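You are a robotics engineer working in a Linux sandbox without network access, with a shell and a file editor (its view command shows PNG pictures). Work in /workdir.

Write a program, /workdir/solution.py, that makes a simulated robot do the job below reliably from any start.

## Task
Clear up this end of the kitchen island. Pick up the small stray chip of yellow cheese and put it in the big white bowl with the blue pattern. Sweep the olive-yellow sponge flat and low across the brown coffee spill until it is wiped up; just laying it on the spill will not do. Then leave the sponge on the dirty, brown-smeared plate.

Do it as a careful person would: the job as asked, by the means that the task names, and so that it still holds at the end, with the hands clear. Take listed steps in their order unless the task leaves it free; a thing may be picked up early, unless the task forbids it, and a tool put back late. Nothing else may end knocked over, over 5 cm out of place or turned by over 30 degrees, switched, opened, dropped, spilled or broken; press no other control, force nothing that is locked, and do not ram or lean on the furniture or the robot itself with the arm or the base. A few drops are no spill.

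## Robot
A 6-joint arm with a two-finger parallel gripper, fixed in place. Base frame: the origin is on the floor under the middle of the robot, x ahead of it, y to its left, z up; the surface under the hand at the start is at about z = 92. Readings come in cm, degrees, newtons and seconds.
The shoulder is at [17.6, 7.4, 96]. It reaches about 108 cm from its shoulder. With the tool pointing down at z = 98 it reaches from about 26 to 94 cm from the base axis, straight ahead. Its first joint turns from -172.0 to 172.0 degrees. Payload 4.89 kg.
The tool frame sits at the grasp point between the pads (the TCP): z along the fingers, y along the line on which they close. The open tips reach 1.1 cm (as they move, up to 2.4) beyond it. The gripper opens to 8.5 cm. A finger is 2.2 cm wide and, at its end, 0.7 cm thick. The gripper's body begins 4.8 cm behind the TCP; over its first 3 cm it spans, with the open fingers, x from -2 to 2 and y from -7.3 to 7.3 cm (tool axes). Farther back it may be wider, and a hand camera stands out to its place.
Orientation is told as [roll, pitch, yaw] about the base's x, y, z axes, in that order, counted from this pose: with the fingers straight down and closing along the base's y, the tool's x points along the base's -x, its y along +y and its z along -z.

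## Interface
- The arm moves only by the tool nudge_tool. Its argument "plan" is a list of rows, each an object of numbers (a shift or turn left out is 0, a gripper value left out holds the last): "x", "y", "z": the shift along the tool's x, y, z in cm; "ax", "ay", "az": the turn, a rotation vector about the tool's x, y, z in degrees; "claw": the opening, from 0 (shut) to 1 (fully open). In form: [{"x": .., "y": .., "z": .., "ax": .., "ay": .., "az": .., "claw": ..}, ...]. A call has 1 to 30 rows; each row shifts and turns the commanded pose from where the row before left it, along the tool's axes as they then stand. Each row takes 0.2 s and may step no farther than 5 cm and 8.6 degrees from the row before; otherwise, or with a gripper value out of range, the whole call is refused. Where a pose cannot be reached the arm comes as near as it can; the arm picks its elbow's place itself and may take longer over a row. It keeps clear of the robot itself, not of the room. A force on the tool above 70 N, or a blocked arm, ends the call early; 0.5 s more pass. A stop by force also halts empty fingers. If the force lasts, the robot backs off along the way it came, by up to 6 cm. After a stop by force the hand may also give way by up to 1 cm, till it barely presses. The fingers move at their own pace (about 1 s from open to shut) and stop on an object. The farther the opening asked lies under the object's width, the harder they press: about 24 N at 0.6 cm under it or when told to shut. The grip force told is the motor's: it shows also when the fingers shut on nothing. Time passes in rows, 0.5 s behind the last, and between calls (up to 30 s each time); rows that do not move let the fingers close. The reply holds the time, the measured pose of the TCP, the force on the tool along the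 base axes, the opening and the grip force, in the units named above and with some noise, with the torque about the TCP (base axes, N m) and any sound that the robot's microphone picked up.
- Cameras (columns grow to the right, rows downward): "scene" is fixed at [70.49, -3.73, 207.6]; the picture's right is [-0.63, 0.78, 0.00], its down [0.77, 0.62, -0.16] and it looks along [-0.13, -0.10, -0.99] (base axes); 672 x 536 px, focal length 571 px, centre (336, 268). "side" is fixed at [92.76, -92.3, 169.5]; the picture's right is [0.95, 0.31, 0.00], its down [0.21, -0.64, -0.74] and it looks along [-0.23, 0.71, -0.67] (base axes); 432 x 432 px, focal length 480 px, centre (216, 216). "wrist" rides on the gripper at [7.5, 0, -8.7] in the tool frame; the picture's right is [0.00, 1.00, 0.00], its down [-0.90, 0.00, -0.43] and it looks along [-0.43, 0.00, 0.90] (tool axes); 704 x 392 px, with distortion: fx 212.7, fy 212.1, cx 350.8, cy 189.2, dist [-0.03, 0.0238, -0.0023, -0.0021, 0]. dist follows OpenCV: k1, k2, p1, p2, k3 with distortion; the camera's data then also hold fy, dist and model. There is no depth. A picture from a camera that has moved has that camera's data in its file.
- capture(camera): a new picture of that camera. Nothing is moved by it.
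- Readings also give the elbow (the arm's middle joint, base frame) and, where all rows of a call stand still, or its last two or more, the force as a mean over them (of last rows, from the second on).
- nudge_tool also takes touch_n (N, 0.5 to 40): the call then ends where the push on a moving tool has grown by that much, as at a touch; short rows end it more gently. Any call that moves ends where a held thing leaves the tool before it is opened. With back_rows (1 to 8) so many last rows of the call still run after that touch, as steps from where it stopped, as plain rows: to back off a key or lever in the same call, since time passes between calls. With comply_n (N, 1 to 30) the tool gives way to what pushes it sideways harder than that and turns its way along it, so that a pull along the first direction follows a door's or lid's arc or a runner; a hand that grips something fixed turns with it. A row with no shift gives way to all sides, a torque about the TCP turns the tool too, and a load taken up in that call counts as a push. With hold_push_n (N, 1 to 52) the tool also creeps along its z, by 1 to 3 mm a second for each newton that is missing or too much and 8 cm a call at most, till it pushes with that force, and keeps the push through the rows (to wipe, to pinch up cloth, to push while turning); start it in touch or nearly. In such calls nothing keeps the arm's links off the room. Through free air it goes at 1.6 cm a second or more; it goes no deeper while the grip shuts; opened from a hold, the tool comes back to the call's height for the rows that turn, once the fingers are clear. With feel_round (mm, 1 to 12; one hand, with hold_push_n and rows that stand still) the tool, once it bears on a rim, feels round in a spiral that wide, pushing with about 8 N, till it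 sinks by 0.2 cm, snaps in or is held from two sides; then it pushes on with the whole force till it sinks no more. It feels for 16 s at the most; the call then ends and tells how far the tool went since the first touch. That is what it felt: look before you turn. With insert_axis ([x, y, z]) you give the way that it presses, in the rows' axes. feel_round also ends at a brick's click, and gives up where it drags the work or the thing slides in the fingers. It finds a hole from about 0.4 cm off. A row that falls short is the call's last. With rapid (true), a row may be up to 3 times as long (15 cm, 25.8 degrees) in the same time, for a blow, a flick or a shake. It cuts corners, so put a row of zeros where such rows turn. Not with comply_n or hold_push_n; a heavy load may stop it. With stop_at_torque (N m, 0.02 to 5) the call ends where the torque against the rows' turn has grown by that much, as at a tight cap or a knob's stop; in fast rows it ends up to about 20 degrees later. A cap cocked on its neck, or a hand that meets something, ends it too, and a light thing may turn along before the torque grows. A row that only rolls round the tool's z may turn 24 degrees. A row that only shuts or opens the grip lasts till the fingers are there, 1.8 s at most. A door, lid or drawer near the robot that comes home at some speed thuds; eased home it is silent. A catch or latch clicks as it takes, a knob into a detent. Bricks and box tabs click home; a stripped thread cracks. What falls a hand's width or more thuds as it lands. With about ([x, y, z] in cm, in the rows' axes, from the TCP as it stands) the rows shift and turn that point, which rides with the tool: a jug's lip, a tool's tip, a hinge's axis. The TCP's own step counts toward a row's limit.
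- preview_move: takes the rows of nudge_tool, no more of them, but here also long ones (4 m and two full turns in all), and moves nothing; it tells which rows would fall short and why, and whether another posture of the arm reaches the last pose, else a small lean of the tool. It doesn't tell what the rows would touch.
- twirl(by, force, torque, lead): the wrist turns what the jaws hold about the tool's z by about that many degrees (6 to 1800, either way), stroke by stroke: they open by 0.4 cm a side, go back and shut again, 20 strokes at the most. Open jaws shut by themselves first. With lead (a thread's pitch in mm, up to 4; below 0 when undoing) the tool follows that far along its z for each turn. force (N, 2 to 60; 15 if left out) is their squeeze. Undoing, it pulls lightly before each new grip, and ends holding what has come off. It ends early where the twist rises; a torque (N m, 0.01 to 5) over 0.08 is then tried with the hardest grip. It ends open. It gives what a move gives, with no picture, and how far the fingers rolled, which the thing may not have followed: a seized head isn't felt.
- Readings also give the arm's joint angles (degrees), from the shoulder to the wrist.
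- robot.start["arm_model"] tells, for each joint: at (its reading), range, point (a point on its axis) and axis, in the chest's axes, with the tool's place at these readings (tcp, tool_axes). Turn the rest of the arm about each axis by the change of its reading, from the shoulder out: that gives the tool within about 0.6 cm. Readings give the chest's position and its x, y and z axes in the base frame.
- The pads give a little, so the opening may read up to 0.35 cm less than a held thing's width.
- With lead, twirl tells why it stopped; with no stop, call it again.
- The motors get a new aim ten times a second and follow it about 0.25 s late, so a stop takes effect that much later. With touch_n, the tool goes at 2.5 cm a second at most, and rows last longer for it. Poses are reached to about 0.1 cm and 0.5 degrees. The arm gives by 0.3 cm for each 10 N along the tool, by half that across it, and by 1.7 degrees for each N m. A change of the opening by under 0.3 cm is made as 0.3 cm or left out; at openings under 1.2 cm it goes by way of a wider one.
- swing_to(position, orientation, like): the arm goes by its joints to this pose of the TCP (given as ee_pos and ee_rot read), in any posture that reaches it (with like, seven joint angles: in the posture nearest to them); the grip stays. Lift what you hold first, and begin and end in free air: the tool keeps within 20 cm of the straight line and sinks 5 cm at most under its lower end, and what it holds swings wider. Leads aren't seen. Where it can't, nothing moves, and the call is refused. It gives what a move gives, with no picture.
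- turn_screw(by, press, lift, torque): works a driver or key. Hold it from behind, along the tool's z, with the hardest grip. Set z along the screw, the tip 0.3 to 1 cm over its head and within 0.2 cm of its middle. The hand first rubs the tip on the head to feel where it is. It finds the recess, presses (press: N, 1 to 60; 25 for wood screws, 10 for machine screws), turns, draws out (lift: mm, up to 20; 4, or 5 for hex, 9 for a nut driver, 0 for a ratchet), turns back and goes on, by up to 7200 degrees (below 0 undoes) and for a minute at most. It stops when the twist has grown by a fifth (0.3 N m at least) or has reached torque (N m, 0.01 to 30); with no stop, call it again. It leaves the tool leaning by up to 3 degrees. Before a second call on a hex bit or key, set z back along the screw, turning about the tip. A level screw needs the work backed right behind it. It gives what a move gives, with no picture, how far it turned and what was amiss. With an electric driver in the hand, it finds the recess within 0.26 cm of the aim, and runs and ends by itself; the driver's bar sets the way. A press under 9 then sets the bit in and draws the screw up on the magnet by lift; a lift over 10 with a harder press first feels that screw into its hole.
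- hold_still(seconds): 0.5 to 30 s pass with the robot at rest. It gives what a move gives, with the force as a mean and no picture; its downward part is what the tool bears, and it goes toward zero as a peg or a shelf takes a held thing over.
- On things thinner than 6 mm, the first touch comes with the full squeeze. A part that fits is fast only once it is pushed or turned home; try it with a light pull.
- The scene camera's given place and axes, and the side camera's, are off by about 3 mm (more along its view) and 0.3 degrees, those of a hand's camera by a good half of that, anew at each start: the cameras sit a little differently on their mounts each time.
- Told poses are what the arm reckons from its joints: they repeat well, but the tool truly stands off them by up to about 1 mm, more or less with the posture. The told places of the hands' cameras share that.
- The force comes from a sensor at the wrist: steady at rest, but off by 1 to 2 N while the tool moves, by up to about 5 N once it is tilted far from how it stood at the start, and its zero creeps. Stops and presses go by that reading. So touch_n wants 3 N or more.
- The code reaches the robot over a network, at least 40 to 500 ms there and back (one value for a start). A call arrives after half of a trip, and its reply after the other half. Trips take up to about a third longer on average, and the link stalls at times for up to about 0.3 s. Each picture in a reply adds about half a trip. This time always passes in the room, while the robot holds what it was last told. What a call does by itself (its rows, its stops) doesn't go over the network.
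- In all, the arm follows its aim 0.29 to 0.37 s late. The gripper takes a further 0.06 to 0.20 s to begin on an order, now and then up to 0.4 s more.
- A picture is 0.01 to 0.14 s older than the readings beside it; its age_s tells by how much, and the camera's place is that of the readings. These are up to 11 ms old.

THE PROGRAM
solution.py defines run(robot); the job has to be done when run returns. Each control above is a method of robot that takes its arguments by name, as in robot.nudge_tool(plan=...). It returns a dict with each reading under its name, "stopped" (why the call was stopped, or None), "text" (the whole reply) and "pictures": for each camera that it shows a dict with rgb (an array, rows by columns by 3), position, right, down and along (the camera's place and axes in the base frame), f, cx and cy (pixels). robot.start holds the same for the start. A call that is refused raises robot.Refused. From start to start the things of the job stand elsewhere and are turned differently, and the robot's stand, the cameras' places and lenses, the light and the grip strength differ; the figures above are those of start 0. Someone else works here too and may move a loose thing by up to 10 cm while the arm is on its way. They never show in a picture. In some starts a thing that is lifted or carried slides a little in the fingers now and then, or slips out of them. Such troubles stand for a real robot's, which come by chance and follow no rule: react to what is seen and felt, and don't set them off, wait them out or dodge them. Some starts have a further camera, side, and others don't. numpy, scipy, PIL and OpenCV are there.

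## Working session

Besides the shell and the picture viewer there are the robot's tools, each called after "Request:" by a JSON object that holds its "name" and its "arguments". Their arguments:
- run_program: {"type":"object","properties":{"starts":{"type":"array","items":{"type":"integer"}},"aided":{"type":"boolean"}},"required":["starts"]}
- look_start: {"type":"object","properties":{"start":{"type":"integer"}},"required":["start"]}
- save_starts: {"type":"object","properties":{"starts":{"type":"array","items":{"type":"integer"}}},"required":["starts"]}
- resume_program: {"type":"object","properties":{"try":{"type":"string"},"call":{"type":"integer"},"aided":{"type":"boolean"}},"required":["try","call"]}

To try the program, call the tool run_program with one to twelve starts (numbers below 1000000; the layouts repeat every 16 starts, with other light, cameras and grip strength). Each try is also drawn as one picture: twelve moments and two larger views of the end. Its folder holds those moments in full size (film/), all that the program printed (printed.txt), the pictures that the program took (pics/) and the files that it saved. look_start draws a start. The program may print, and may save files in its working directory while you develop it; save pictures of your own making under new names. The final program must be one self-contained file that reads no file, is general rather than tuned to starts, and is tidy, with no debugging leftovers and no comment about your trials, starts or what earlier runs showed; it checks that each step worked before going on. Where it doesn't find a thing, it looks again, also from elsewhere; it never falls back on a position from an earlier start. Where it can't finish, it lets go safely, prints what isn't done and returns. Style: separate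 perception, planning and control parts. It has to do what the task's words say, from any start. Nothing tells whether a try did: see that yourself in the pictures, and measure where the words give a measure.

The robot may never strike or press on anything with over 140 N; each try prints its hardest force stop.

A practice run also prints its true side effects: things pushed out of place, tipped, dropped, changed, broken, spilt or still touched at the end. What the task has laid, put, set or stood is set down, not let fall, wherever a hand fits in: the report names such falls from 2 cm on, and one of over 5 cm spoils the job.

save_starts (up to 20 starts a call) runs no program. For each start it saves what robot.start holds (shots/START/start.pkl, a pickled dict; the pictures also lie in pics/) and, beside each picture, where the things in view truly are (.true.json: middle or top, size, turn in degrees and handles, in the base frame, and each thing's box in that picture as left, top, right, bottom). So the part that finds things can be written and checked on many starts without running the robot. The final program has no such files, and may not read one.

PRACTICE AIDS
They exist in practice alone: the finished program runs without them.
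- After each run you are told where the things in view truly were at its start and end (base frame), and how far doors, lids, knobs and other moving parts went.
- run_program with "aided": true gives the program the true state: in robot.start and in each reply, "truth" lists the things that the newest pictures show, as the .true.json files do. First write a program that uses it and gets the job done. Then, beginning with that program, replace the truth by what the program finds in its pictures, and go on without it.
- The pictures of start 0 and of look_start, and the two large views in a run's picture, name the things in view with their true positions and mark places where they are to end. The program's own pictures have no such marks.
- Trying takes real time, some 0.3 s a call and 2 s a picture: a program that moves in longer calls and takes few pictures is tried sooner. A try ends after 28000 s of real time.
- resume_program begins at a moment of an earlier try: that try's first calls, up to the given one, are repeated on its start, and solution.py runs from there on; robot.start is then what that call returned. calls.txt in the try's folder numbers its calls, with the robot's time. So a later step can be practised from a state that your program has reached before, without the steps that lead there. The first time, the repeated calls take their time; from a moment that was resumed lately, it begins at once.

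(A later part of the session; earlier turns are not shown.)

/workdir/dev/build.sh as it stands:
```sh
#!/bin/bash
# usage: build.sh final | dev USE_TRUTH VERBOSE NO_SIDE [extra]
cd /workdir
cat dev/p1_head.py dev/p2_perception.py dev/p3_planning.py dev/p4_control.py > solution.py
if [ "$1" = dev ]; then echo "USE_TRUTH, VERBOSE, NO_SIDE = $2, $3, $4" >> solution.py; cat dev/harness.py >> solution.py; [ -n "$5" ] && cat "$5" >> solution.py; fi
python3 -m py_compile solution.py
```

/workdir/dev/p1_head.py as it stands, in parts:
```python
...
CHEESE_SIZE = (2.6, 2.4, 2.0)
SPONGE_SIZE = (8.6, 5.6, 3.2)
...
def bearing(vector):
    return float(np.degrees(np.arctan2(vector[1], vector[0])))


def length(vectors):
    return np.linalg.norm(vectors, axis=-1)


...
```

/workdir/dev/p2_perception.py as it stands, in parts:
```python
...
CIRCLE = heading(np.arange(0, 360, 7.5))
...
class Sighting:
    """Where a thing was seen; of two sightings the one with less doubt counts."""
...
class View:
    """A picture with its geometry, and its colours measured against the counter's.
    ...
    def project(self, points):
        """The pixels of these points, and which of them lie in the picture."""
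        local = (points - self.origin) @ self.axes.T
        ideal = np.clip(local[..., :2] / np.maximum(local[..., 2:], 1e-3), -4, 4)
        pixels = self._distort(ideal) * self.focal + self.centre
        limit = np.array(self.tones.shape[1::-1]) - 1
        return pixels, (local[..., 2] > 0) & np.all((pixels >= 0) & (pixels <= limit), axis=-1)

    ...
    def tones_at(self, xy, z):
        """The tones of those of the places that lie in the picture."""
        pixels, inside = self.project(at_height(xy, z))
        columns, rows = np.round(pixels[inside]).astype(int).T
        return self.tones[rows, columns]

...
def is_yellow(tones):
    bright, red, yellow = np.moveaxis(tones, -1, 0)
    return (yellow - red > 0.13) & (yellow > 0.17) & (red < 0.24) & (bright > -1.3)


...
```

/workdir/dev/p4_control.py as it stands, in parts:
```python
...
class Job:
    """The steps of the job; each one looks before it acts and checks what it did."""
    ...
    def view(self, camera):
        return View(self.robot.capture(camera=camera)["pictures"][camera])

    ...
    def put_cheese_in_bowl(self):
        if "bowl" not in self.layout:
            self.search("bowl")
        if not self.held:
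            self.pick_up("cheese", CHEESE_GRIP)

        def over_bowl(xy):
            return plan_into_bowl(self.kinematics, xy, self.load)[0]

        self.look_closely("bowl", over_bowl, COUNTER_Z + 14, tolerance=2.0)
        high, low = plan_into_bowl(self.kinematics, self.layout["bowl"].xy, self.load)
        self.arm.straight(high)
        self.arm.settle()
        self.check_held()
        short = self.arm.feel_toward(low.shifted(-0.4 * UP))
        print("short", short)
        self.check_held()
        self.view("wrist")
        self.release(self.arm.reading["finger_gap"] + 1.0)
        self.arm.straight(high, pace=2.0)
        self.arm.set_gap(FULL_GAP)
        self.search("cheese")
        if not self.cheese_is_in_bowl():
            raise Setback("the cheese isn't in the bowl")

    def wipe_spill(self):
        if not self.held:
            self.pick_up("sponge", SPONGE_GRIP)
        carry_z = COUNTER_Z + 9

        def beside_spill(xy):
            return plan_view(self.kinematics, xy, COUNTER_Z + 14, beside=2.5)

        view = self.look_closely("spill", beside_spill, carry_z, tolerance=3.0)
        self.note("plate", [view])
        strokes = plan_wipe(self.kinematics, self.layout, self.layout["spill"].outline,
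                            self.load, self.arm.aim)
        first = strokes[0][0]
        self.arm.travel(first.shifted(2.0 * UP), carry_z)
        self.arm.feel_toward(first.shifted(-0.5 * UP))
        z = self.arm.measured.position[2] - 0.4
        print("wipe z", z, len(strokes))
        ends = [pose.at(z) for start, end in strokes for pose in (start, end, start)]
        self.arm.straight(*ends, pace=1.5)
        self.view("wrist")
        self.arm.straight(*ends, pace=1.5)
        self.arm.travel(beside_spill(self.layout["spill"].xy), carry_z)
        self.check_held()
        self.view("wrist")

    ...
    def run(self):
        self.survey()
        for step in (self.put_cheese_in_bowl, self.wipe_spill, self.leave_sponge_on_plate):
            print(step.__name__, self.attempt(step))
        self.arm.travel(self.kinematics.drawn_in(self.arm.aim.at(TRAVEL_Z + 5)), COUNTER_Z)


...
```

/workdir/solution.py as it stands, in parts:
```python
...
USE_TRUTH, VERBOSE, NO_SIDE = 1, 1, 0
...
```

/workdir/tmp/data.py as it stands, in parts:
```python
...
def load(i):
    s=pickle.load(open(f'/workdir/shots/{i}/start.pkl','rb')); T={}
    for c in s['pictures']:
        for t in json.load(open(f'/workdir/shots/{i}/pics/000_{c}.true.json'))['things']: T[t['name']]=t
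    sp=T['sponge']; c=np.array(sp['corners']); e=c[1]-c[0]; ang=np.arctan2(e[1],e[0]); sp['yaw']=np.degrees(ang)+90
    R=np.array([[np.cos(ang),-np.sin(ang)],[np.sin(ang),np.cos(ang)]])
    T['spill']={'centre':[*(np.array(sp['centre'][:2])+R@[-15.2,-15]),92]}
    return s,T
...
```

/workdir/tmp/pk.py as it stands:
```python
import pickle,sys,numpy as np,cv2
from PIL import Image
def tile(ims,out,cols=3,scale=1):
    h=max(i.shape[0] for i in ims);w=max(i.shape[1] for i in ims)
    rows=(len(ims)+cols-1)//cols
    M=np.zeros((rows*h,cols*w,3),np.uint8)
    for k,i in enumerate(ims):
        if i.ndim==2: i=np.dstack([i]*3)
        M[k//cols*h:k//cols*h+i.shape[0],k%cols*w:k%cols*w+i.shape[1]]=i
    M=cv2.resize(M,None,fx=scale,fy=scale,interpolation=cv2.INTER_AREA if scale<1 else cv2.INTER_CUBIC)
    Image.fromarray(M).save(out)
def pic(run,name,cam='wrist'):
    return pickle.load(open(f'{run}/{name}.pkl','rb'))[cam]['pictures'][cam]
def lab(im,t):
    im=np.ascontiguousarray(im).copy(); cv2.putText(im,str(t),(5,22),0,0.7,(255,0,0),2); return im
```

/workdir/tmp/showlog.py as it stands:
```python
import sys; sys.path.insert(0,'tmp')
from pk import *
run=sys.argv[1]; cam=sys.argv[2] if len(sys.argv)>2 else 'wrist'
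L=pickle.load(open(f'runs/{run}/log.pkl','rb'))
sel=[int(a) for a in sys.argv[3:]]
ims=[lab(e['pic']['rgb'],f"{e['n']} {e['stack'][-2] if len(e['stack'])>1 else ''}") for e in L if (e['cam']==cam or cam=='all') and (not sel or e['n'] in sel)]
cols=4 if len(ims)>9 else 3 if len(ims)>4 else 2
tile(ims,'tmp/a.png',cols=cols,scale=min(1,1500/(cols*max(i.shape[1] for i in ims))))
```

View /workdir/tmp/b.png

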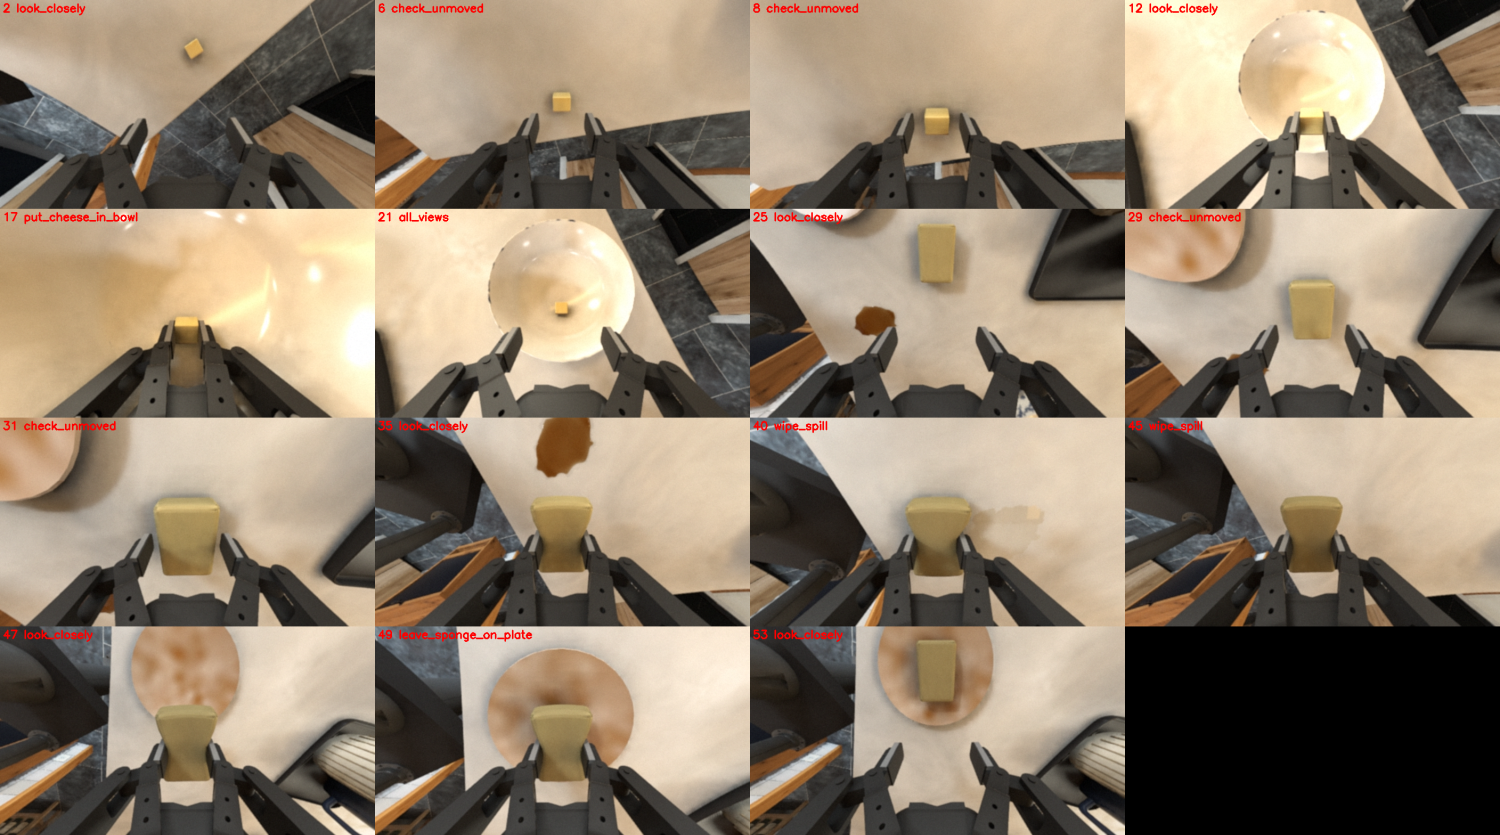

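View /workdir/tmp/a.png

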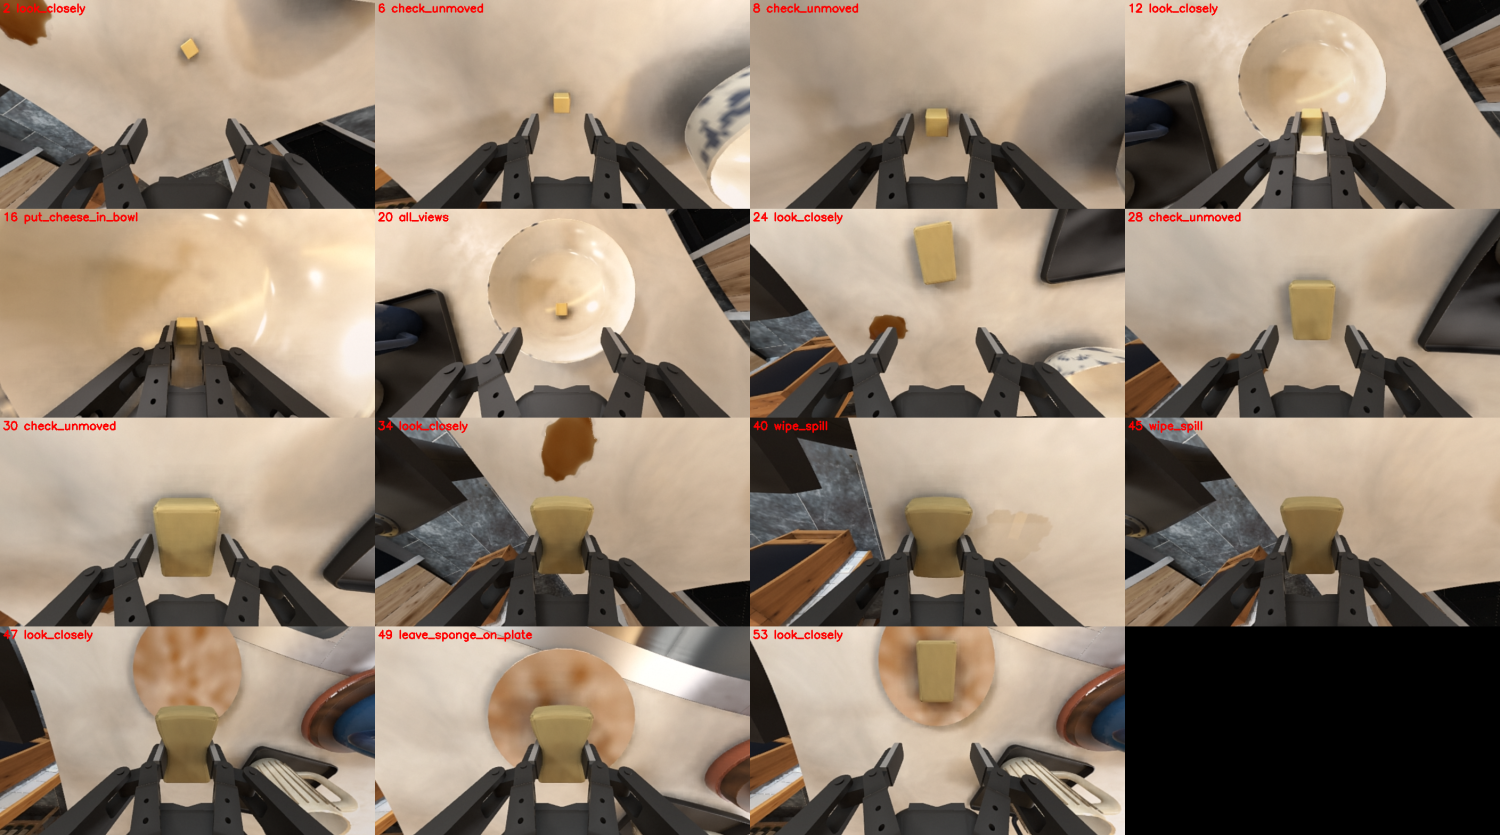

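```bash
cd /workdir && cat > dev/harness.py <<'E'


# ---- development harness ----
import pickle, sys, time
np.set_printoptions(precision=2, suppress=True, linewidth=200)
TN = {'cheese': 'hard cheese', 'sponge': 'sponge', 'bowl': 'patterned bowl', 'plate': 'supper plate'}
TRACE = []
def trace(*a, loud=False):
    TRACE.append(' '.join(str(x) for x in a))
    if loud or VERBOSE: _print(*a)
_print = print
def print(*a): trace(*a, loud=True)
class Tap:
    def __init__(s, robot):
        s.r = robot; s.start = robot.start; s.Refused = robot.Refused; s.n = 0; s.log = []; s.last = robot.start; s.T = {}; s.job = None; s.handled = set()
        if NO_SIDE:
            s.start = dict(robot.start); s.start['pictures'] = {k: v for k, v in robot.start['pictures'].items() if k != 'side'}
        s.see(robot.start)
        for c, p in s.start['pictures'].items():
            s.log.append(dict(n=0, cam=c, pic=p, truth=robot.start.get('truth'), known=dict(s.T), pose=(s.last['ee_pos'], s.last['ee_rot']), gap=s.last['finger_gap'], stack=['start', 'start'], held=None))
    def see(s, r):
        for t in r.get('truth') or []:
            o = s.T.get(t['name'])
            if o and length(np.array(o['centre']) - t['centre']) > 0.5: trace('   truth', s.n, t['name'], o['centre'], '->', t['centre'], t.get('tilt', ''), loud=t['name'] not in s.handled)
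            s.T[t['name']] = t
    def __getattr__(s, name):
        def call(**kw):
            r = getattr(s.r, name)(**kw); s.n += 1
            if s.job and s.job.held: s.handled.add(TN[s.job.held])
            if name == 'capture':
                s.see(r)
                s.log.append(dict(n=s.n, cam=kw['camera'], pic=r['pictures'][kw['camera']], truth=r.get('truth'), known=dict(s.T), pose=(s.last['ee_pos'], s.last['ee_rot']), gap=s.last['finger_gap'], stack=[f for f in stack()], held=s.job.held))
            elif 'ee_pos' in r:
                s.last = r
                odd = r['stopped'] and 'changed by as much' not in r['stopped']
                heard = [l for l in r['text'].split('\n') if any(w in l for w in ('sound', 'heard', 'thud'))]
                trace(s.n, stack()[-2:], len(kw.get('plan', [])), 't', r['time_s'], r['ee_pos'], r['ee_rot'], 'F', r['ft_force'], 'gap', r['finger_gap'], r['finger_force'], 'q', r['joint angles'][3], r['joint angles'][6], (r['stopped'] or '')[:90], heard or '', loud=bool(odd or heard))
            return r
        return call
def stack():
    f = sys._getframe(2); out = []
    while f and f.f_code.co_name != 'run':
        if not f.f_code.co_name.startswith(('_', '<')): out.append(f.f_code.co_name)
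        f = f.f_back
    return out[::-1]
_sight = Job.sight
def sight(self, name, view, *a, **k):
    seen = _sight(self, name, view, *a, **k); t = self.robot.T.get(TN.get(name))
    if t:
        xy = np.array(t['centre'][:2]); yaw = t.get('yaw', 0)
        if name == 'sponge':
            c = np.array(t['corners'])[:, :2]; e = max((c[1] - c[0], c[2] - c[1]), key=length); yaw = bearing(e)
        if seen is None: trace('   sight', name, int(view.focal[0]), 'none')
        else: trace('   sight', name, int(view.focal[0]), 'err', seen.xy - xy, 'dyaw %.1f' % ((seen.yaw - yaw + 45) % 90 - 45) if seen.size else '', seen.size or '', 'doubt %.2f' % seen.doubt, loud=not USE_TRUTH and length(seen.xy - xy) > 2)
        if USE_TRUTH: return Sighting(xy, 0.1, yaw, {'cheese': CHEESE_SIZE, 'sponge': SPONGE_SIZE}.get(name))
    else:
        trace('   sight', name, int(view.focal[0]), seen and (seen.xy, seen.size, round(seen.doubt, 2)))
    return seen
Job.sight = sight
def run(robot):
    tap = Tap(robot)
    try:
        tap.job = Job(tap); tap.job.run()
    finally:
        pickle.dump(tap.log, open('log.pkl', 'wb')); open('trace.txt', 'w').write('\n'.join(TRACE) + '\n')
        _print('calls', tap.n, 'time', tap.last['time_s'])
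E
sed -i 's/print("short", short)/trace("short", short)/; s/print("wipe z", z, len(strokes))/trace("wipe z", z, len(strokes))/; s/print(step.__name__, self.attempt(step))/self.attempt(step) or print(step.__name__, "FAILED")/' dev/p4_control.py
sed -i 's/COUNTER_Z + 14, beside=2.5/COUNTER_Z + 17, beside=2.0/' dev/p4_control.py
dev/build.sh dev 1 0 0; python3 tmp/showlog.py 008_start4
```

```text
(no output)
```

Request:
{"name": "run_program", "arguments": {"starts": [17,18,19,21,22,24,25,27,30,31,26,29], "aided": true}}

```text
start 17: the program ran to its end; ended at 127 s after 55 calls; force stops 0; side effects: none; picture: runs/009_start17/film.png
truly, at the start (base frame, cm): hard cheese middle [76.2, -40.0, 93.0], turned 150.0 degrees; patterned bowl middle [98.6, -49.1, 96.3], turned -116.0 degrees; sponge middle [70.0, -5.0, 93.6]; supper plate middle [69.3, 15.5, 93.0], turned 86.0 degrees
truly, at the end (base frame, cm): hard cheese middle [96.0, -48.0, 93.6], turned 65.0 degrees; patterned bowl middle [98.6, -49.1, 96.3], turned -116.0 degrees; sponge middle [69.3, 15.4, 94.5]; supper plate middle [69.3, 15.5, 93.0], turned 86.0 degrees; ribbed mug middle [98.7, 6.9, 98.9], turned 35.0 degrees; wooden cooking spoon middle [102.4, 23.6, 109.7], turned -155.0 degrees; stoneware spoon jug middle [102.0, 25.0, 105.3], turned -160.0 degrees; black tray middle [102.0, 0.0, 92.8], turned 180.0 degrees; speckled mug middle [106.5, -5.4, 98.9], turned -125.0 degrees; skimmer middle [107.0, 28.5, 110.6], turned 24.0 degrees; wooden trivet middle [104.5, 25.9, 94.5], turned 180.0 degrees
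truly, parts that move: pop-up plug slides from 0 (shut) to 6 (open) mm: 0 at the start, 0 to 0 on the way, 0 at the end
calls 55 time 126.7

start 18: the program ran to its end; ended at 118 s after 54 calls; force stops 0; side effects: none; picture: runs/009_start18/film.png
truly, at the start (base frame, cm): hard cheese middle [26.2, -80.6, 93.0], turned -140.0 degrees; patterned bowl middle [48.9, -96.5, 96.3], turned -68.0 degrees; sponge middle [49.5, -42.4, 93.6]; supper plate middle [55.3, -10.5, 93.0], turned 81.0 degrees
truly, at the end (base frame, cm): hard cheese middle [47.5, -93.8, 93.6], turned 118.0 degrees; patterned bowl middle [48.9, -96.5, 96.3], turned -68.0 degrees; sponge middle [55.3, -10.4, 94.5]; supper plate middle [55.3, -10.5, 93.0], turned 81.0 degrees
truly, parts that move: pop-up plug slides from 0 (shut) to 6 (open) mm: 0 at the start, 0 to 0 on the way, 0 at the end
calls 54 time 117.4

start 19: the program ran to its end; ended at 119 s after 55 calls; force stops 0; side effects: none; picture: runs/009_start19/film.png
truly, at the start (base frame, cm): hard cheese middle [48.2, -30.1, 93.0], turned 29.0 degrees; patterned bowl middle [102.5, -42.7, 96.3], turned 7.0 degrees; sponge middle [65.0, 5.0, 93.6]; supper plate middle [44.9, 12.2, 93.0], turned -127.0 degrees
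truly, at the end (base frame, cm): hard cheese middle [99.8, -41.7, 93.6], turned -20.0 degrees; patterned bowl middle [102.5, -42.7, 96.3], turned 7.0 degrees; sponge middle [44.9, 12.2, 94.5]; supper plate middle [44.9, 12.2, 93.0], turned -127.0 degrees
calls 55 time 118.5

start 21: the program ran to its end; ended at 115 s after 55 calls; force stops 0; side effects: none; picture: runs/009_start21/film.png
truly, at the start (base frame, cm): hard cheese middle [60.2, -54.5, 93.0], turned 82.0 degrees; patterned bowl middle [99.5, -44.4, 96.3], turned 101.0 degrees; sponge middle [65.0, -5.0, 93.6]; supper plate middle [44.8, 15.7, 93.0], turned 35.0 degrees
truly, at the end (base frame, cm): hard cheese middle [96.8, -43.2, 93.6], turned 68.0 degrees; patterned bowl middle [99.5, -44.4, 96.3], turned 101.0 degrees; sponge middle [44.8, 15.8, 94.5]; supper plate middle [44.8, 15.7, 93.0], turned 35.0 degrees
calls 55 time 114.5

start 22: the program ran to its end; ended at 111 s after 55 calls; force stops 0; side effects: none; picture: runs/009_start22/film.png
truly, at the start (base frame, cm): hard cheese middle [75.5, -33.1, 93.0], turned -76.0 degrees; patterned bowl middle [92.8, -48.5, 96.3], turned 87.0 degrees; sponge middle [65.0, -5.0, 93.6]; supper plate middle [68.3, 13.6, 93.0], turned -100.0 degrees
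truly, at the end (base frame, cm): hard cheese middle [93.2, -48.6, 93.6], turned -116.0 degrees; patterned bowl middle [92.8, -48.5, 96.3], turned 87.0 degrees; sponge middle [68.2, 13.6, 94.5]; supper plate middle [68.3, 13.6, 93.0], turned -100.0 degrees; ribbed mug middle [93.7, 6.9, 98.9], turned 35.0 degrees; wooden cooking spoon middle [97.4, 23.6, 109.7], turned -155.0 degrees; stoneware spoon jug middle [97.0, 25.0, 105.3], turned -160.0 degrees; black tray middle [97.0, 0.0, 92.8], turned 180.0 degrees; speckled mug middle [101.5, -5.4, 98.9], turned -125.0 degrees; skimmer middle [102.0, 28.5, 110.6], turned 24.0 degrees; wooden trivet middle [99.5, 26.0, 94.5], turned 180.0 degrees; terracotta trivet middle [99.5, 26.0, 92.9], turned 180.0 degrees
calls 55 time 111.2

start 24: the program ran to its end; ended at 126 s after 56 calls; force stops 0; side effects: none; picture: runs/009_start24/film.png
truly, at the start (base frame, cm): hard cheese middle [8.0, -71.2, 93.0], turned 147.0 degrees; patterned bowl middle [40.4, -88.3, 96.3], turned -40.0 degrees; sponge middle [38.9, -46.0, 93.6]; supper plate middle [38.0, -26.0, 93.0], turned -132.0 degrees
truly, at the end (base frame, cm): hard cheese middle [39.3, -86.2, 93.6], turned 115.0 degrees; patterned bowl middle [40.4, -88.3, 96.3], turned -40.0 degrees; sponge middle [38.0, -26.0, 94.5]; supper plate middle [38.0, -26.0, 93.0], turned -132.0 degrees
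calls 56 time 126.3

start 25: the program ran to its end; ended at 114 s after 55 calls; force stops 0; side effects: none; picture: runs/009_start25/film.png
truly, at the start (base frame, cm): hard cheese middle [54.7, -42.9, 93.0], turned 130.0 degrees; patterned bowl middle [86.2, -42.0, 96.3], turned -44.0 degrees; sponge middle [65.0, 0.0, 93.6]; supper plate middle [59.2, 23.6, 93.0], turned -131.0 degrees
truly, at the end (base frame, cm): hard cheese middle [84.2, -41.2, 93.6], turned 66.0 degrees; patterned bowl middle [86.2, -42.0, 96.3], turned -44.0 degrees; sponge middle [59.2, 23.7, 94.5]; supper plate middle [59.2, 23.6, 93.0], turned -131.0 degrees; wooden cooking spoon middle [97.4, 28.6, 109.7], turned -155.0 degrees; ribbed mug middle [93.7, 11.9, 98.9], turned 35.0 degrees; stoneware spoon jug middle [97.0, 30.0, 105.3], turned -160.0 degrees; black tray middle [97.0, 5.0, 92.8], turned -180.0 degrees
truly, parts that move: pop-up plug slides from 0 (shut) to 6 (open) mm: 0 at the start, 0 to 0 on the way, 0 at the end
calls 55 time 114.2

start 27: the program ran to its end; ended at 132 s after 65 calls; force stops 0; side effects: none; picture: runs/009_start27/film.png
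truly, at the start (base frame, cm): hard cheese middle [66.6, -35.3, 93.0], turned 107.0 degrees; patterned bowl middle [104.1, -37.8, 96.3], turned 117.0 degrees; sponge middle [65.0, 5.0, 93.6]; supper plate middle [56.1, 29.6, 93.0], turned -42.0 degrees
truly, at the end (base frame, cm): hard cheese middle [101.3, -36.8, 93.6], turned 72.0 degrees; patterned bowl middle [104.1, -37.8, 96.3], turned 117.0 degrees; sponge middle [56.2, 29.6, 94.5]; supper plate middle [56.1, 29.6, 93.0], turned -42.0 degrees; wooden cooking spoon middle [97.4, 33.6, 109.7], turned -155.0 degrees; ribbed mug middle [93.7, 16.9, 98.9], turned 35.0 degrees; stoneware spoon jug middle [97.0, 35.0, 105.3], turned -160.0 degrees
truly, parts that move: pop-up plug slides from 0 (shut) to 6 (open) mm: 0 at the start, 0 to 0 on the way, 0 at the end
   truth 6 hard cheese [66.6, -35.3, 93.0] -> [60.1, -29.4, 93.0] 0
Setback: the cheese no longer lies where it was
calls 65 time 132.1

start 30: the program ran to its end; ended at 108 s after 54 calls; force stops 0; side effects: none; picture: runs/009_start30/film.png
truly, at the start (base frame, cm): hard cheese middle [60.5, -27.4, 93.0], turned -142.0 degrees; patterned bowl middle [93.7, -47.0, 96.3], turned 135.0 degrees; sponge middle [70.0, -5.0, 93.6]; supper plate middle [59.4, 21.3, 93.0], turned -165.0 degrees
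truly, at the end (base frame, cm): hard cheese middle [91.6, -46.1, 93.6], turned 155.0 degrees; patterned bowl middle [93.7, -47.0, 96.3], turned 135.0 degrees; sponge middle [59.5, 21.3, 94.5]; supper plate middle [59.4, 21.3, 93.0], turned -165.0 degrees; wooden cooking spoon middle [102.4, 23.6, 109.7], turned -155.0 degrees; ribbed mug middle [98.7, 6.9, 98.9], turned 35.0 degrees
truly, parts that move: pop-up plug slides from 0 (shut) to 6 (open) mm: 0 at the start, 0 to 0 on the way, 0 at the end
calls 54 time 108.0

start 31: the program ran to its end; ended at 136 s after 65 calls; force stops 0; side effects: none; picture: runs/009_start31/film.png
truly, at the start (base frame, cm): hard cheese middle [71.0, -27.4, 93.0], turned 25.0 degrees; patterned bowl middle [89.6, -38.0, 96.3], turned 83.0 degrees; sponge middle [70.0, -5.0, 93.6]; supper plate middle [65.9, 15.8, 93.0], turned 66.0 degrees
truly, at the end (base frame, cm): hard cheese middle [87.1, -37.1, 93.6], turned -21.0 degrees; patterned bowl middle [89.6, -38.0, 96.3], turned 83.0 degrees; sponge middle [66.0, 15.8, 94.5]; supper plate middle [65.9, 15.8, 93.0], turned 66.0 degrees; ribbed mug middle [98.7, 6.9, 98.9], turned 35.0 degrees; stoneware spoon jug middle [102.0, 25.0, 105.3], turned -160.0 degrees; black tray middle [102.0, 0.0, 92.8], turned -180.0 degrees
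truly, parts that move: pop-up plug slides from 0 (shut) to 6 (open) mm: 0 at the start, 0 to 0 on the way, 0 at the end
calls 65 time 135.8

start 26: the program ran to its end; ended at 120 s after 55 calls; force stops 0; side effects: none; picture: runs/009_start26/film.png
truly, at the start (base frame, cm): hard cheese middle [52.7, -50.7, 93.0], turned -179.0 degrees; patterned bowl middle [82.1, -37.7, 96.3], turned 77.0 degrees; sponge middle [65.0, 0.0, 93.6]; supper plate middle [41.9, 4.9, 93.0], turned -88.0 degrees
truly, at the end (base frame, cm): hard cheese middle [82.0, -37.6, 93.6], turned 157.0 degrees; patterned bowl middle [82.1, -37.7, 96.3], turned 77.0 degrees; sponge middle [41.9, 4.9, 94.5]; supper plate middle [41.9, 4.9, 93.0], turned -88.0 degrees
calls 55 time 119.8

start 29: the program ran to its end; ended at 128 s after 65 calls; force stops 0; side effects: none; picture: runs/009_start29/film.png
truly, at the start (base frame, cm): hard cheese middle [43.0, -57.9, 93.0], turned -83.0 degrees; patterned bowl middle [83.7, -38.4, 96.3], turned 130.0 degrees; sponge middle [65.0, -5.0, 93.6]; supper plate middle [44.7, 11.7, 93.0], turned -23.0 degrees
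truly, at the end (base frame, cm): hard cheese middle [83.5, -38.3, 93.6], turned -113.0 degrees; patterned bowl middle [83.7, -38.4, 96.3], turned 130.0 degrees; sponge middle [44.7, 11.7, 94.5]; supper plate middle [44.7, 11.7, 93.0], turned -23.0 degrees
   truth 6 hard cheese [43.0, -57.9, 93.0] -> [48.9, -51.3, 93.0] 0
Setback: the cheese no longer lies where it was
calls 65 time 128.1
```

```bash
cd /workdir && cut -c1-170 runs/009_start31/trace.txt | sed -n '13,200p' | grep -v "sight \(bowl\|plate\) 212 \(none\|err \[ *-\?[0-9][0-9]\)" | head -90; grep -h "^short\|^wipe z" runs/009*/trace.txt | paste - -
```

```text
   sight cheese 503 err [-0.09 -0.13] dyaw 2.0 (2.4, 2.0, 2.6) doubt 0.32
   sight cheese 212 none
   sight cheese 456 err [-0.43  0.01] dyaw -1.0 (2.6, 2.4, 2.0) doubt 0.37
1 ['look_closely', 'travel'] 21 t 5.9 [68.12, -34.3, 106.95] [-0.2, 0.1, -112.8] F [0.4, 0.2, -0.1] gap 8.52 0.0 q 63.8 73.0  
   sight cheese 212 err [0.17 0.17] dyaw 2.0 (2.6, 2.4, 2.0) doubt 0.14
   sight bowl 212 err [ 0.3  -0.27]   doubt 1.15
3 ['pick_up', 'set_gap'] 1 t 8.2 [68.11, -34.3, 106.97] [-0.2, 0.1, -112.8] F [0.5, -0.2, 0.0] gap 5.24 0.0 q 63.9 73.0  
4 ['pick_up', 'travel'] 12 t 11.6 [71.04, -27.38, 99.77] [-0.2, -0.1, -154.7] F [-0.3, -0.1, -0.1] gap 5.24 0.0 q 73.1 121.0  
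5 ['pick_up', 'settle'] 0 t 12.9 [71.05, -27.38, 99.79] [-0.2, -0.1, -154.7] F [-0.2, 0.1, -0.2] gap 5.24 0.0 q 73.1 121.0  
   sight cheese 212 err [ 0.12 -0.06] dyaw 0.5 (2.6, 2.4, 2.0) doubt 0.11
7 ['pick_up', 'feel_toward'] 15 t 17.3 [71.09, -27.38, 94.85] [-0.2, -0.1, -154.7] F [-0.5, -0.1, -0.2] gap 5.24 0.1 q 77.5 121.0  
   sight cheese 212 err [ 0.04 -0.08] dyaw 0.5 (2.6, 2.4, 2.0) doubt 0.14
9 ['pick_up', 'set_gap'] 1 t 19.6 [71.09, -27.37, 94.87] [-0.2, -0.1, -155.2] F [0.1, 0.1, -0.5] gap 2.36 18.9 q 77.5 121.5  
10 ['pick_up', 'straight'] 5 t 21.5 [71.07, -27.4, 99.81] [-0.2, -0.1, -155.2] F [-0.2, -0.1, -0.7] gap 2.36 19.2 q 73.1 121.4  
11 ['look_closely', 'travel'] 12 t 25.3 [83.93, -35.8, 107.07] [0.0, 6.1, 159.0] F [-0.6, -0.3, 0.0] gap 2.36 19.7 q 24.7 167.0  
   truth 12 hard cheese [71.0, -27.4, 93.0] -> [84.0, -35.9, 105.2] 6
   sight bowl 212 err [ 0.15 -0.33]   doubt 0.67
13 ['put_cheese_in_bowl', 'straight'] 3 t 27.9 [83.93, -35.79, 107.06] [0.0, 6.1, 159.1] F [-0.2, -0.3, -0.1] gap 2.36 19.5 q 24.8 167.0  
14 ['put_cheese_in_bowl', 'settle'] 0 t 29.2 [83.93, -35.79, 107.06] [0.0, 6.1, 159.1] F [-0.5, 0.0, 0.1] gap 2.36 19.8 q 24.8 167.0  
15 ['put_cheese_in_bowl', 'feel_toward'] 30 t 36.2 [86.93, -36.98, 96.01] [0.0, 6.1, 159.1] F [-0.2, 0.1, -0.2] gap 2.36 19.4 q 30.4 167.4  
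16 ['put_cheese_in_bowl', 'feel_toward'] 3 t 37.8 [87.02, -36.99, 95.59] [0.0, 6.1, 159.0] F [0.8, -0.3, 0.9] gap 2.36 19.5 q 30.4 167.5 stopped in row 3: the force on th
short 0.4970426134998989
   truth 17 hard cheese [84.0, -35.9, 105.2] -> [87.1, -37.0, 93.7] 6
18 ['release', 'set_gap'] 1 t 39.6 [87.02, -36.99, 95.59] [0.0, 6.1, 159.0] F [0.2, -0.1, 0.3] gap 3.36 0.1 q 30.5 167.5  
19 ['put_cheese_in_bowl', 'straight'] 8 t 42.2 [83.9, -35.79, 107.01] [0.0, 6.1, 159.0] F [0.5, 0.6, -0.1] gap 3.36 0.0 q 25.1 167.0  
20 ['put_cheese_in_bowl', 'set_gap'] 1 t 43.9 [83.9, -35.77, 107.01] [0.0, 6.1, 159.1] F [0.4, 0.1, -0.4] gap 8.52 0.0 q 25.1 167.0  
   sight cheese 212 err [ 0.13 -0.13] dyaw 1.5 (2.6, 2.4, 2.0) doubt 0.14
   sight cheese 503 none
   sight cheese 456 err [-0.38 -0.12] dyaw -4.5 (2.6, 2.4, 2.0) doubt 0.41
24 ['look_closely', 'travel'] 24 t 51.3 [69.46, -12.44, 107.0] [0.0, 0.0, -94.6] F [0.3, 0.1, -0.1] gap 8.52 0.1 q 77.3 71.6  
   sight sponge 212 err [0.13 0.23] dyaw 0.0 (8.6, 5.6, 3.2) doubt 0.12
26 ['pick_up', 'set_gap'] 1 t 53.4 [69.46, -12.45, 107.01] [0.1, -0.1, -94.6] F [0.1, 0.3, -0.3] gap 7.44 0.0 q 77.3 71.6  
27 ['pick_up', 'travel'] 8 t 56.0 [70.05, -4.93, 100.24] [0.0, -0.1, -90.2] F [0.0, 0.6, -0.2] gap 7.44 0.1 q 85.6 73.8  
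28 ['pick_up', 'settle'] 0 t 57.3 [70.05, -4.93, 100.27] [0.0, -0.1, -90.2] F [0.0, 0.1, 0.0] gap 7.44 0.1 q 85.6 73.8  
   sight sponge 212 err [0.11 0.19] dyaw 0.0 (8.6, 5.6, 3.2) doubt 0.14
30 ['pick_up', 'feel_toward'] 15 t 61.7 [70.07, -4.97, 95.34] [0.0, -0.1, -90.2] F [0.0, 0.3, -0.3] gap 7.44 0.1 q 90.0 73.8  
   sight sponge 212 err [0.09 0.15] dyaw 0.0 (8.6, 5.6, 3.2) doubt 0.12
32 ['pick_up', 'set_gap'] 1 t 64.7 [70.06, -4.98, 95.5] [0.2, -0.2, -90.2] F [-0.1, 0.4, 3.6] gap 4.32 6.4 q 89.9 73.8  
33 ['pick_up', 'straight'] 5 t 66.6 [70.08, -4.95, 100.39] [0.1, -0.2, -90.2] F [0.1, 0.3, -0.4] gap 4.28 5.1 q 85.5 73.8  
34 ['look_closely', 'travel'] 13 t 70.2 [51.22, -28.51, 109.03] [0.2, 0.0, -112.0] F [0.5, 0.3, -0.1] gap 4.28 4.9 q 93.8 65.2  
   truth 35 sponge [70.0, -5.0, 93.6] -> [51.3, -28.6, 106.8] 
   sight spill 212 None
   sight spill 212 (array([ 55.  , -19.37]), None, np.float64(0.44))
   sight spill 503 (array([ 54.76, -19.78]), None, np.float64(0.24))
   sight spill 456 (array([ 54.45, -19.73]), None, np.float64(0.31))
39 ['look_closely', 'travel'] 3 t 73.7 [51.23, -28.5, 109.03] [0.2, 0.0, -112.0] F [0.7, 0.1, -0.1] gap 4.28 4.6 q 93.8 65.3  
   sight spill 212 None
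   sight spill 212 (array([ 55.02, -19.44]), None, np.float64(0.42))
   sight spill 503 (array([ 54.76, -19.78]), None, np.float64(0.24))
   sight spill 456 (array([ 54.45, -19.73]), None, np.float64(0.31))
44 ['look_closely', 'travel'] 3 t 77.3 [51.23, -28.5, 109.03] [0.2, 0.0, -112.0] F [0.6, 0.2, -0.4] gap 4.28 4.7 q 93.8 65.3  
   sight spill 212 (array([ 55.  , -19.37]), None, np.float64(0.34))
46 ['wipe_spill', 'travel'] 8 t 80.8 [46.42, -21.25, 97.34] [0.1, 0.1, -90.2] F [-0.1, 0.0, -0.6] gap 4.28 4.4 q 117.9 45.4  
47 ['wipe_spill', 'feel_toward'] 9 t 83.2 [46.47, -21.27, 95.73] [0.1, 0.0, -90.2] F [0.2, 0.3, 0.7] gap 4.28 5.3 q 119.5 45.4 stopped in row 8: the force on the tool cha
wipe z 95.33 2
48 ['wipe_spill', 'straight'] 30 t 90.2 [46.95, -21.28, 95.38] [0.3, 0.0, -90.2] F [2.4, 0.3, 3.4] gap 4.32 6.1 q 119.3 45.7  
49 ['wipe_spill', 'straight'] 30 t 97.1 [50.68, -17.9, 95.45] [0.4, 0.1, -90.2] F [1.9, 0.3, 2.8] gap 4.32 5.6 q 116.4 52.1  
50 ['wipe_spill', 'straight'] 4 t 98.9 [46.41, -17.9, 95.4] [0.3, 0.1, -90.2] F [2.2, 0.3, 3.0] gap 4.32 5.9 q 121.9 48.6  
   truth 51 sponge [51.3, -28.6, 106.8] -> [46.6, -17.9, 93.6] 
52 ['wipe_spill', 'straight'] 30 t 106.3 [49.3, -21.29, 95.41] [0.4, 0.0, -90.2] F [2.2, 0.4, 2.7] gap 4.32 5.9 q 116.3 47.8  
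53 ['wipe_spill', 'straight'] 30 t 113.3 [53.56, -17.91, 95.43] [0.4, 0.1, -90.2] F [2.0, 0.5, 3.1] gap 4.32 5.7 q 112.5 54.2  
54 ['wipe_spill', 'straight'] 6 t 115.4 [46.44, -17.89, 95.42] [0.3, 0.1, -90.2] F [1.4, 0.8, 3.2] gap 4.32 5.9 q 121.9 48.6  
55 ['wipe_spill', 'travel'] 10 t 118.5 [51.44, -28.19, 108.94] [0.0, 0.2, -111.5] F [0.2, 0.3, -1.3] gap 4.28 4.8 q 93.7 65.1  
   truth 56 sponge [46.6, -17.9, 93.6] -> [51.4, -28.3, 106.7] 
57 ['look_closely', 'travel'] 12 t 122.3 [67.56, 9.56, 108.01] [0.0, -0.2, -75.4] F [0.2, 0.3, -0.6] gap 4.28 5.3 q 80.4 71.8  
   truth 58 sponge [51.4, -28.3, 106.7] -> [67.6, 9.5, 105.8] 
   sight plate 212 err [0.04 0.29]   doubt 0.68
59 ['leave_sponge_on_plate', 'travel'] 8 t 125.5 [65.92, 15.85, 99.16] [0.0, -0.1, -75.4] F [0.4, 0.2, -1.0] gap 4.28 5.2 q 90.7 77.8  
   truth 60 sponge [67.6, 9.5, 105.8] -> [66.0, 15.8, 96.9] 
61 ['leave_sponge_on_plate', 'feel_toward'] 11 t 128.8 [65.95, 15.85, 96.65] [0.0, -0.1, -75.4] F [0.0, 0.4, 0.4] gap 4.28 5.2 q 93.0 77.8 stopped in row 10: the force on
62 ['release', 'set_gap'] 1 t 130.6 [65.95, 15.85, 96.67] [0.0, -0.1, -75.4] F [0.1, 0.2, -0.9] gap 7.4 0.1 q 92.9 77.8  
63 ['look_closely', 'travel'] 9 t 133.3 [67.82, 8.49, 106.99] [0.0, 0.0, -75.4] F [0.4, 0.4, -0.2] gap 7.4 0.1 q 81.6 70.9  
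   truth 64 sponge [66.0, 15.8, 96.9] -> [66.0, 15.8, 94.5] 
   sight sponge 212 err [0.01 0.2 ] dyaw -1.3 (8.6, 5.6, 3.2) doubt 0.49
65 ['travel'] 5 t 135.8 [67.73, 8.53, 117.95] [0.0, -0.1, -75.4] F [-0.2, -0.1, -0.5] gap 7.4 0.0 q 65.7 70.9  
short 0.4244096843714802	wipe z 95.33 2
short 0.8791571239087964	wipe z 95.19 2
short 0.4858263248537755	wipe z 95.24 2
short 0.46679978880372647	wipe z 95.27 2
short 0.4192526618260097	wipe z 95.33 2
short 0.5575278809250249	wipe z 95.21 2
short 0.4184913464683302	wipe z 95.36 2
short 0.5126402247190663	wipe z 95.22999999999999 2
short 0.45577716898213794	wipe z 95.33 2
short 0.42874547480969066	wipe z 95.27 2
short 0.5546319221415916	wipe z 95.25 2
short 0.4970426134998989	wipe z 95.33 2
```

```bash
cd /workdir && cat > tmp/sel.py <<'E'
import sys; sys.path.insert(0,'tmp')
from pk import *
ims=[]
for a in sys.argv[1:]:
    run,n,*cam=a.split(':'); cam=cam[0] if cam else 'wrist'
    import glob
    L=pickle.load(open(sorted(glob.glob(f'runs/*{run}/log.pkl'))[-1],'rb'))
    ims+=[lab(e['pic']['rgb'],a) for e in L if e['n']==int(n) and e['cam']==cam]
cols=4 if len(ims)>9 else 3 if len(ims)>4 else 2
tile(ims,'tmp/a.png',cols=cols,scale=min(1,1500/(cols*max(i.shape[1] for i in ims))))
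E
python3 tmp/sel.py start31:35 start4:6 start4:8 start18:12 start18:16 start18:20
```

```text
(no output)
```

View /workdir/tmp/a.png

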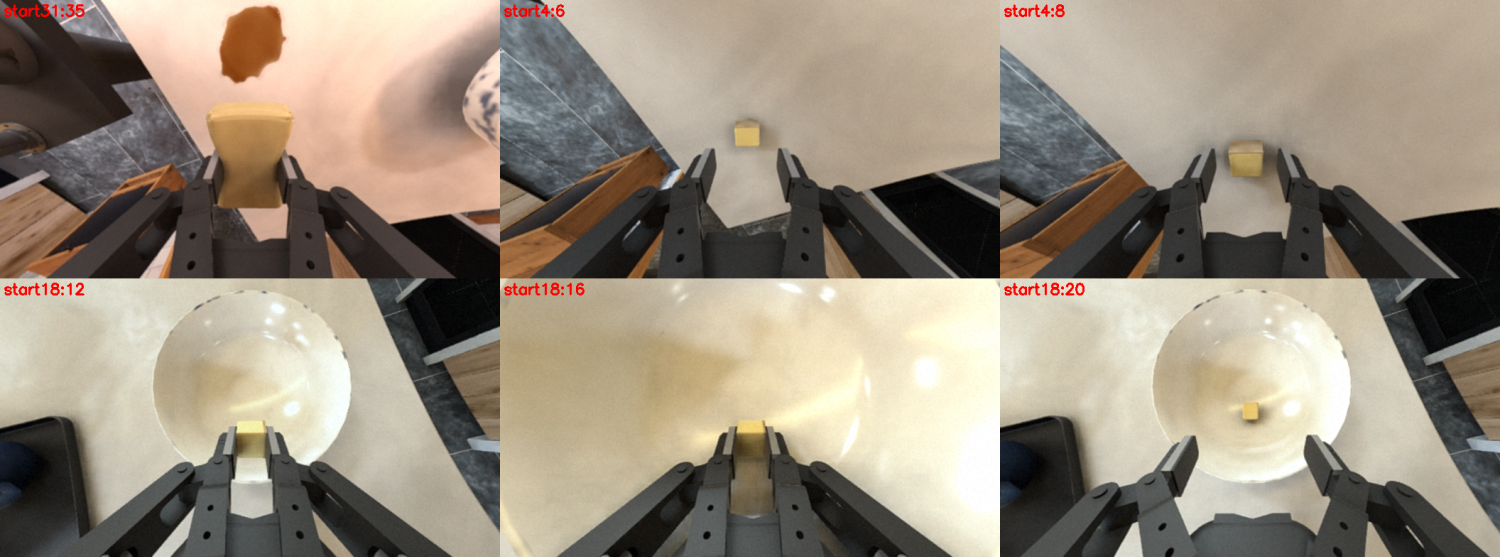

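```bash
cd /workdir && cat > tmp/logs.py <<'E'
import sys,glob,pickle,time; sys.path.insert(0,'/workdir/tmp')
from pk import *
exec(open('/workdir/dev/p1_head.py').read()+open('/workdir/dev/p2_perception.py').read()+open('/workdir/dev/p3_planning.py').read())
np.set_printoptions(precision=2,suppress=True,linewidth=200)
def entry(a):
    run,n,*cam=a.split(':'); cam=cam[0] if cam else 'wrist'
    if run.startswith('s') and run[1:].isdigit():
        return dict(pic=pickle.load(open(f'/workdir/shots/{run[1:]}/start.pkl','rb'))['pictures'][cam])
    L=pickle.load(open(sorted(glob.glob(f'/workdir/runs/*{run}/log.pkl'))[-1],'rb'))
    return [e for e in L if e['n']==int(n) and e['cam']==cam][0]
E
cat > tmp/dbg.py <<'E'
from logs import *
ims=[]
for a in ['start4:6','start4:8','start12:6','start0:6','start0:2']:
    e=entry(a); v=View(e['pic']); c=e['known']['hard cheese']['centre']
    px=v.project(np.array(c))[0].astype(int); s=np.s_[px[1]-40:px[1]+40,px[0]-40:px[0]+40]
    t=v.tones[s]
    ims+=[e['pic']['rgb'][s],np.clip(t[...,2]*400+60,0,255).astype(np.uint8),np.clip(t[...,1]*400+60,0,255).astype(np.uint8),np.clip((t[...,2]-t[...,1])*400+60,0,255).astype(np.uint8),is_yellow(t).astype(np.uint8)*255]
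tile(ims,'tmp/a.png',cols=5,scale=2.5)
e=entry('start31:35'); v=View(e['pic'])
xy=np.array([55,-19.4]); print(v.tones_at(xy+CIRCLE[::4]*6.5,92)); print(e['pic']['rgb'][60,280],e['pic']['rgb'][60,430],e['pic']['rgb'][60,350])
E
cd tmp && python3 - <<'E'
import os; os.chdir('/workdir'); import sys; sys.path.insert(0,'tmp'); exec(open('tmp/dbg.py').read())
E
```

```text
[[ 0.31 -0.15 -0.03]
 [ 0.33 -0.16 -0.04]
 [ 0.33 -0.16 -0.04]
 [ 0.28 -0.12 -0.05]
 [ 0.2  -0.04 -0.03]
 [ 0.14 -0.02 -0.02]
 [ 0.15 -0.02 -0.02]
 [ 0.19 -0.03 -0.02]
 [ 0.23 -0.06 -0.02]
 [ 0.25 -0.09 -0.03]]
[254 230 208] [253 231 205] [157  86  33]
```

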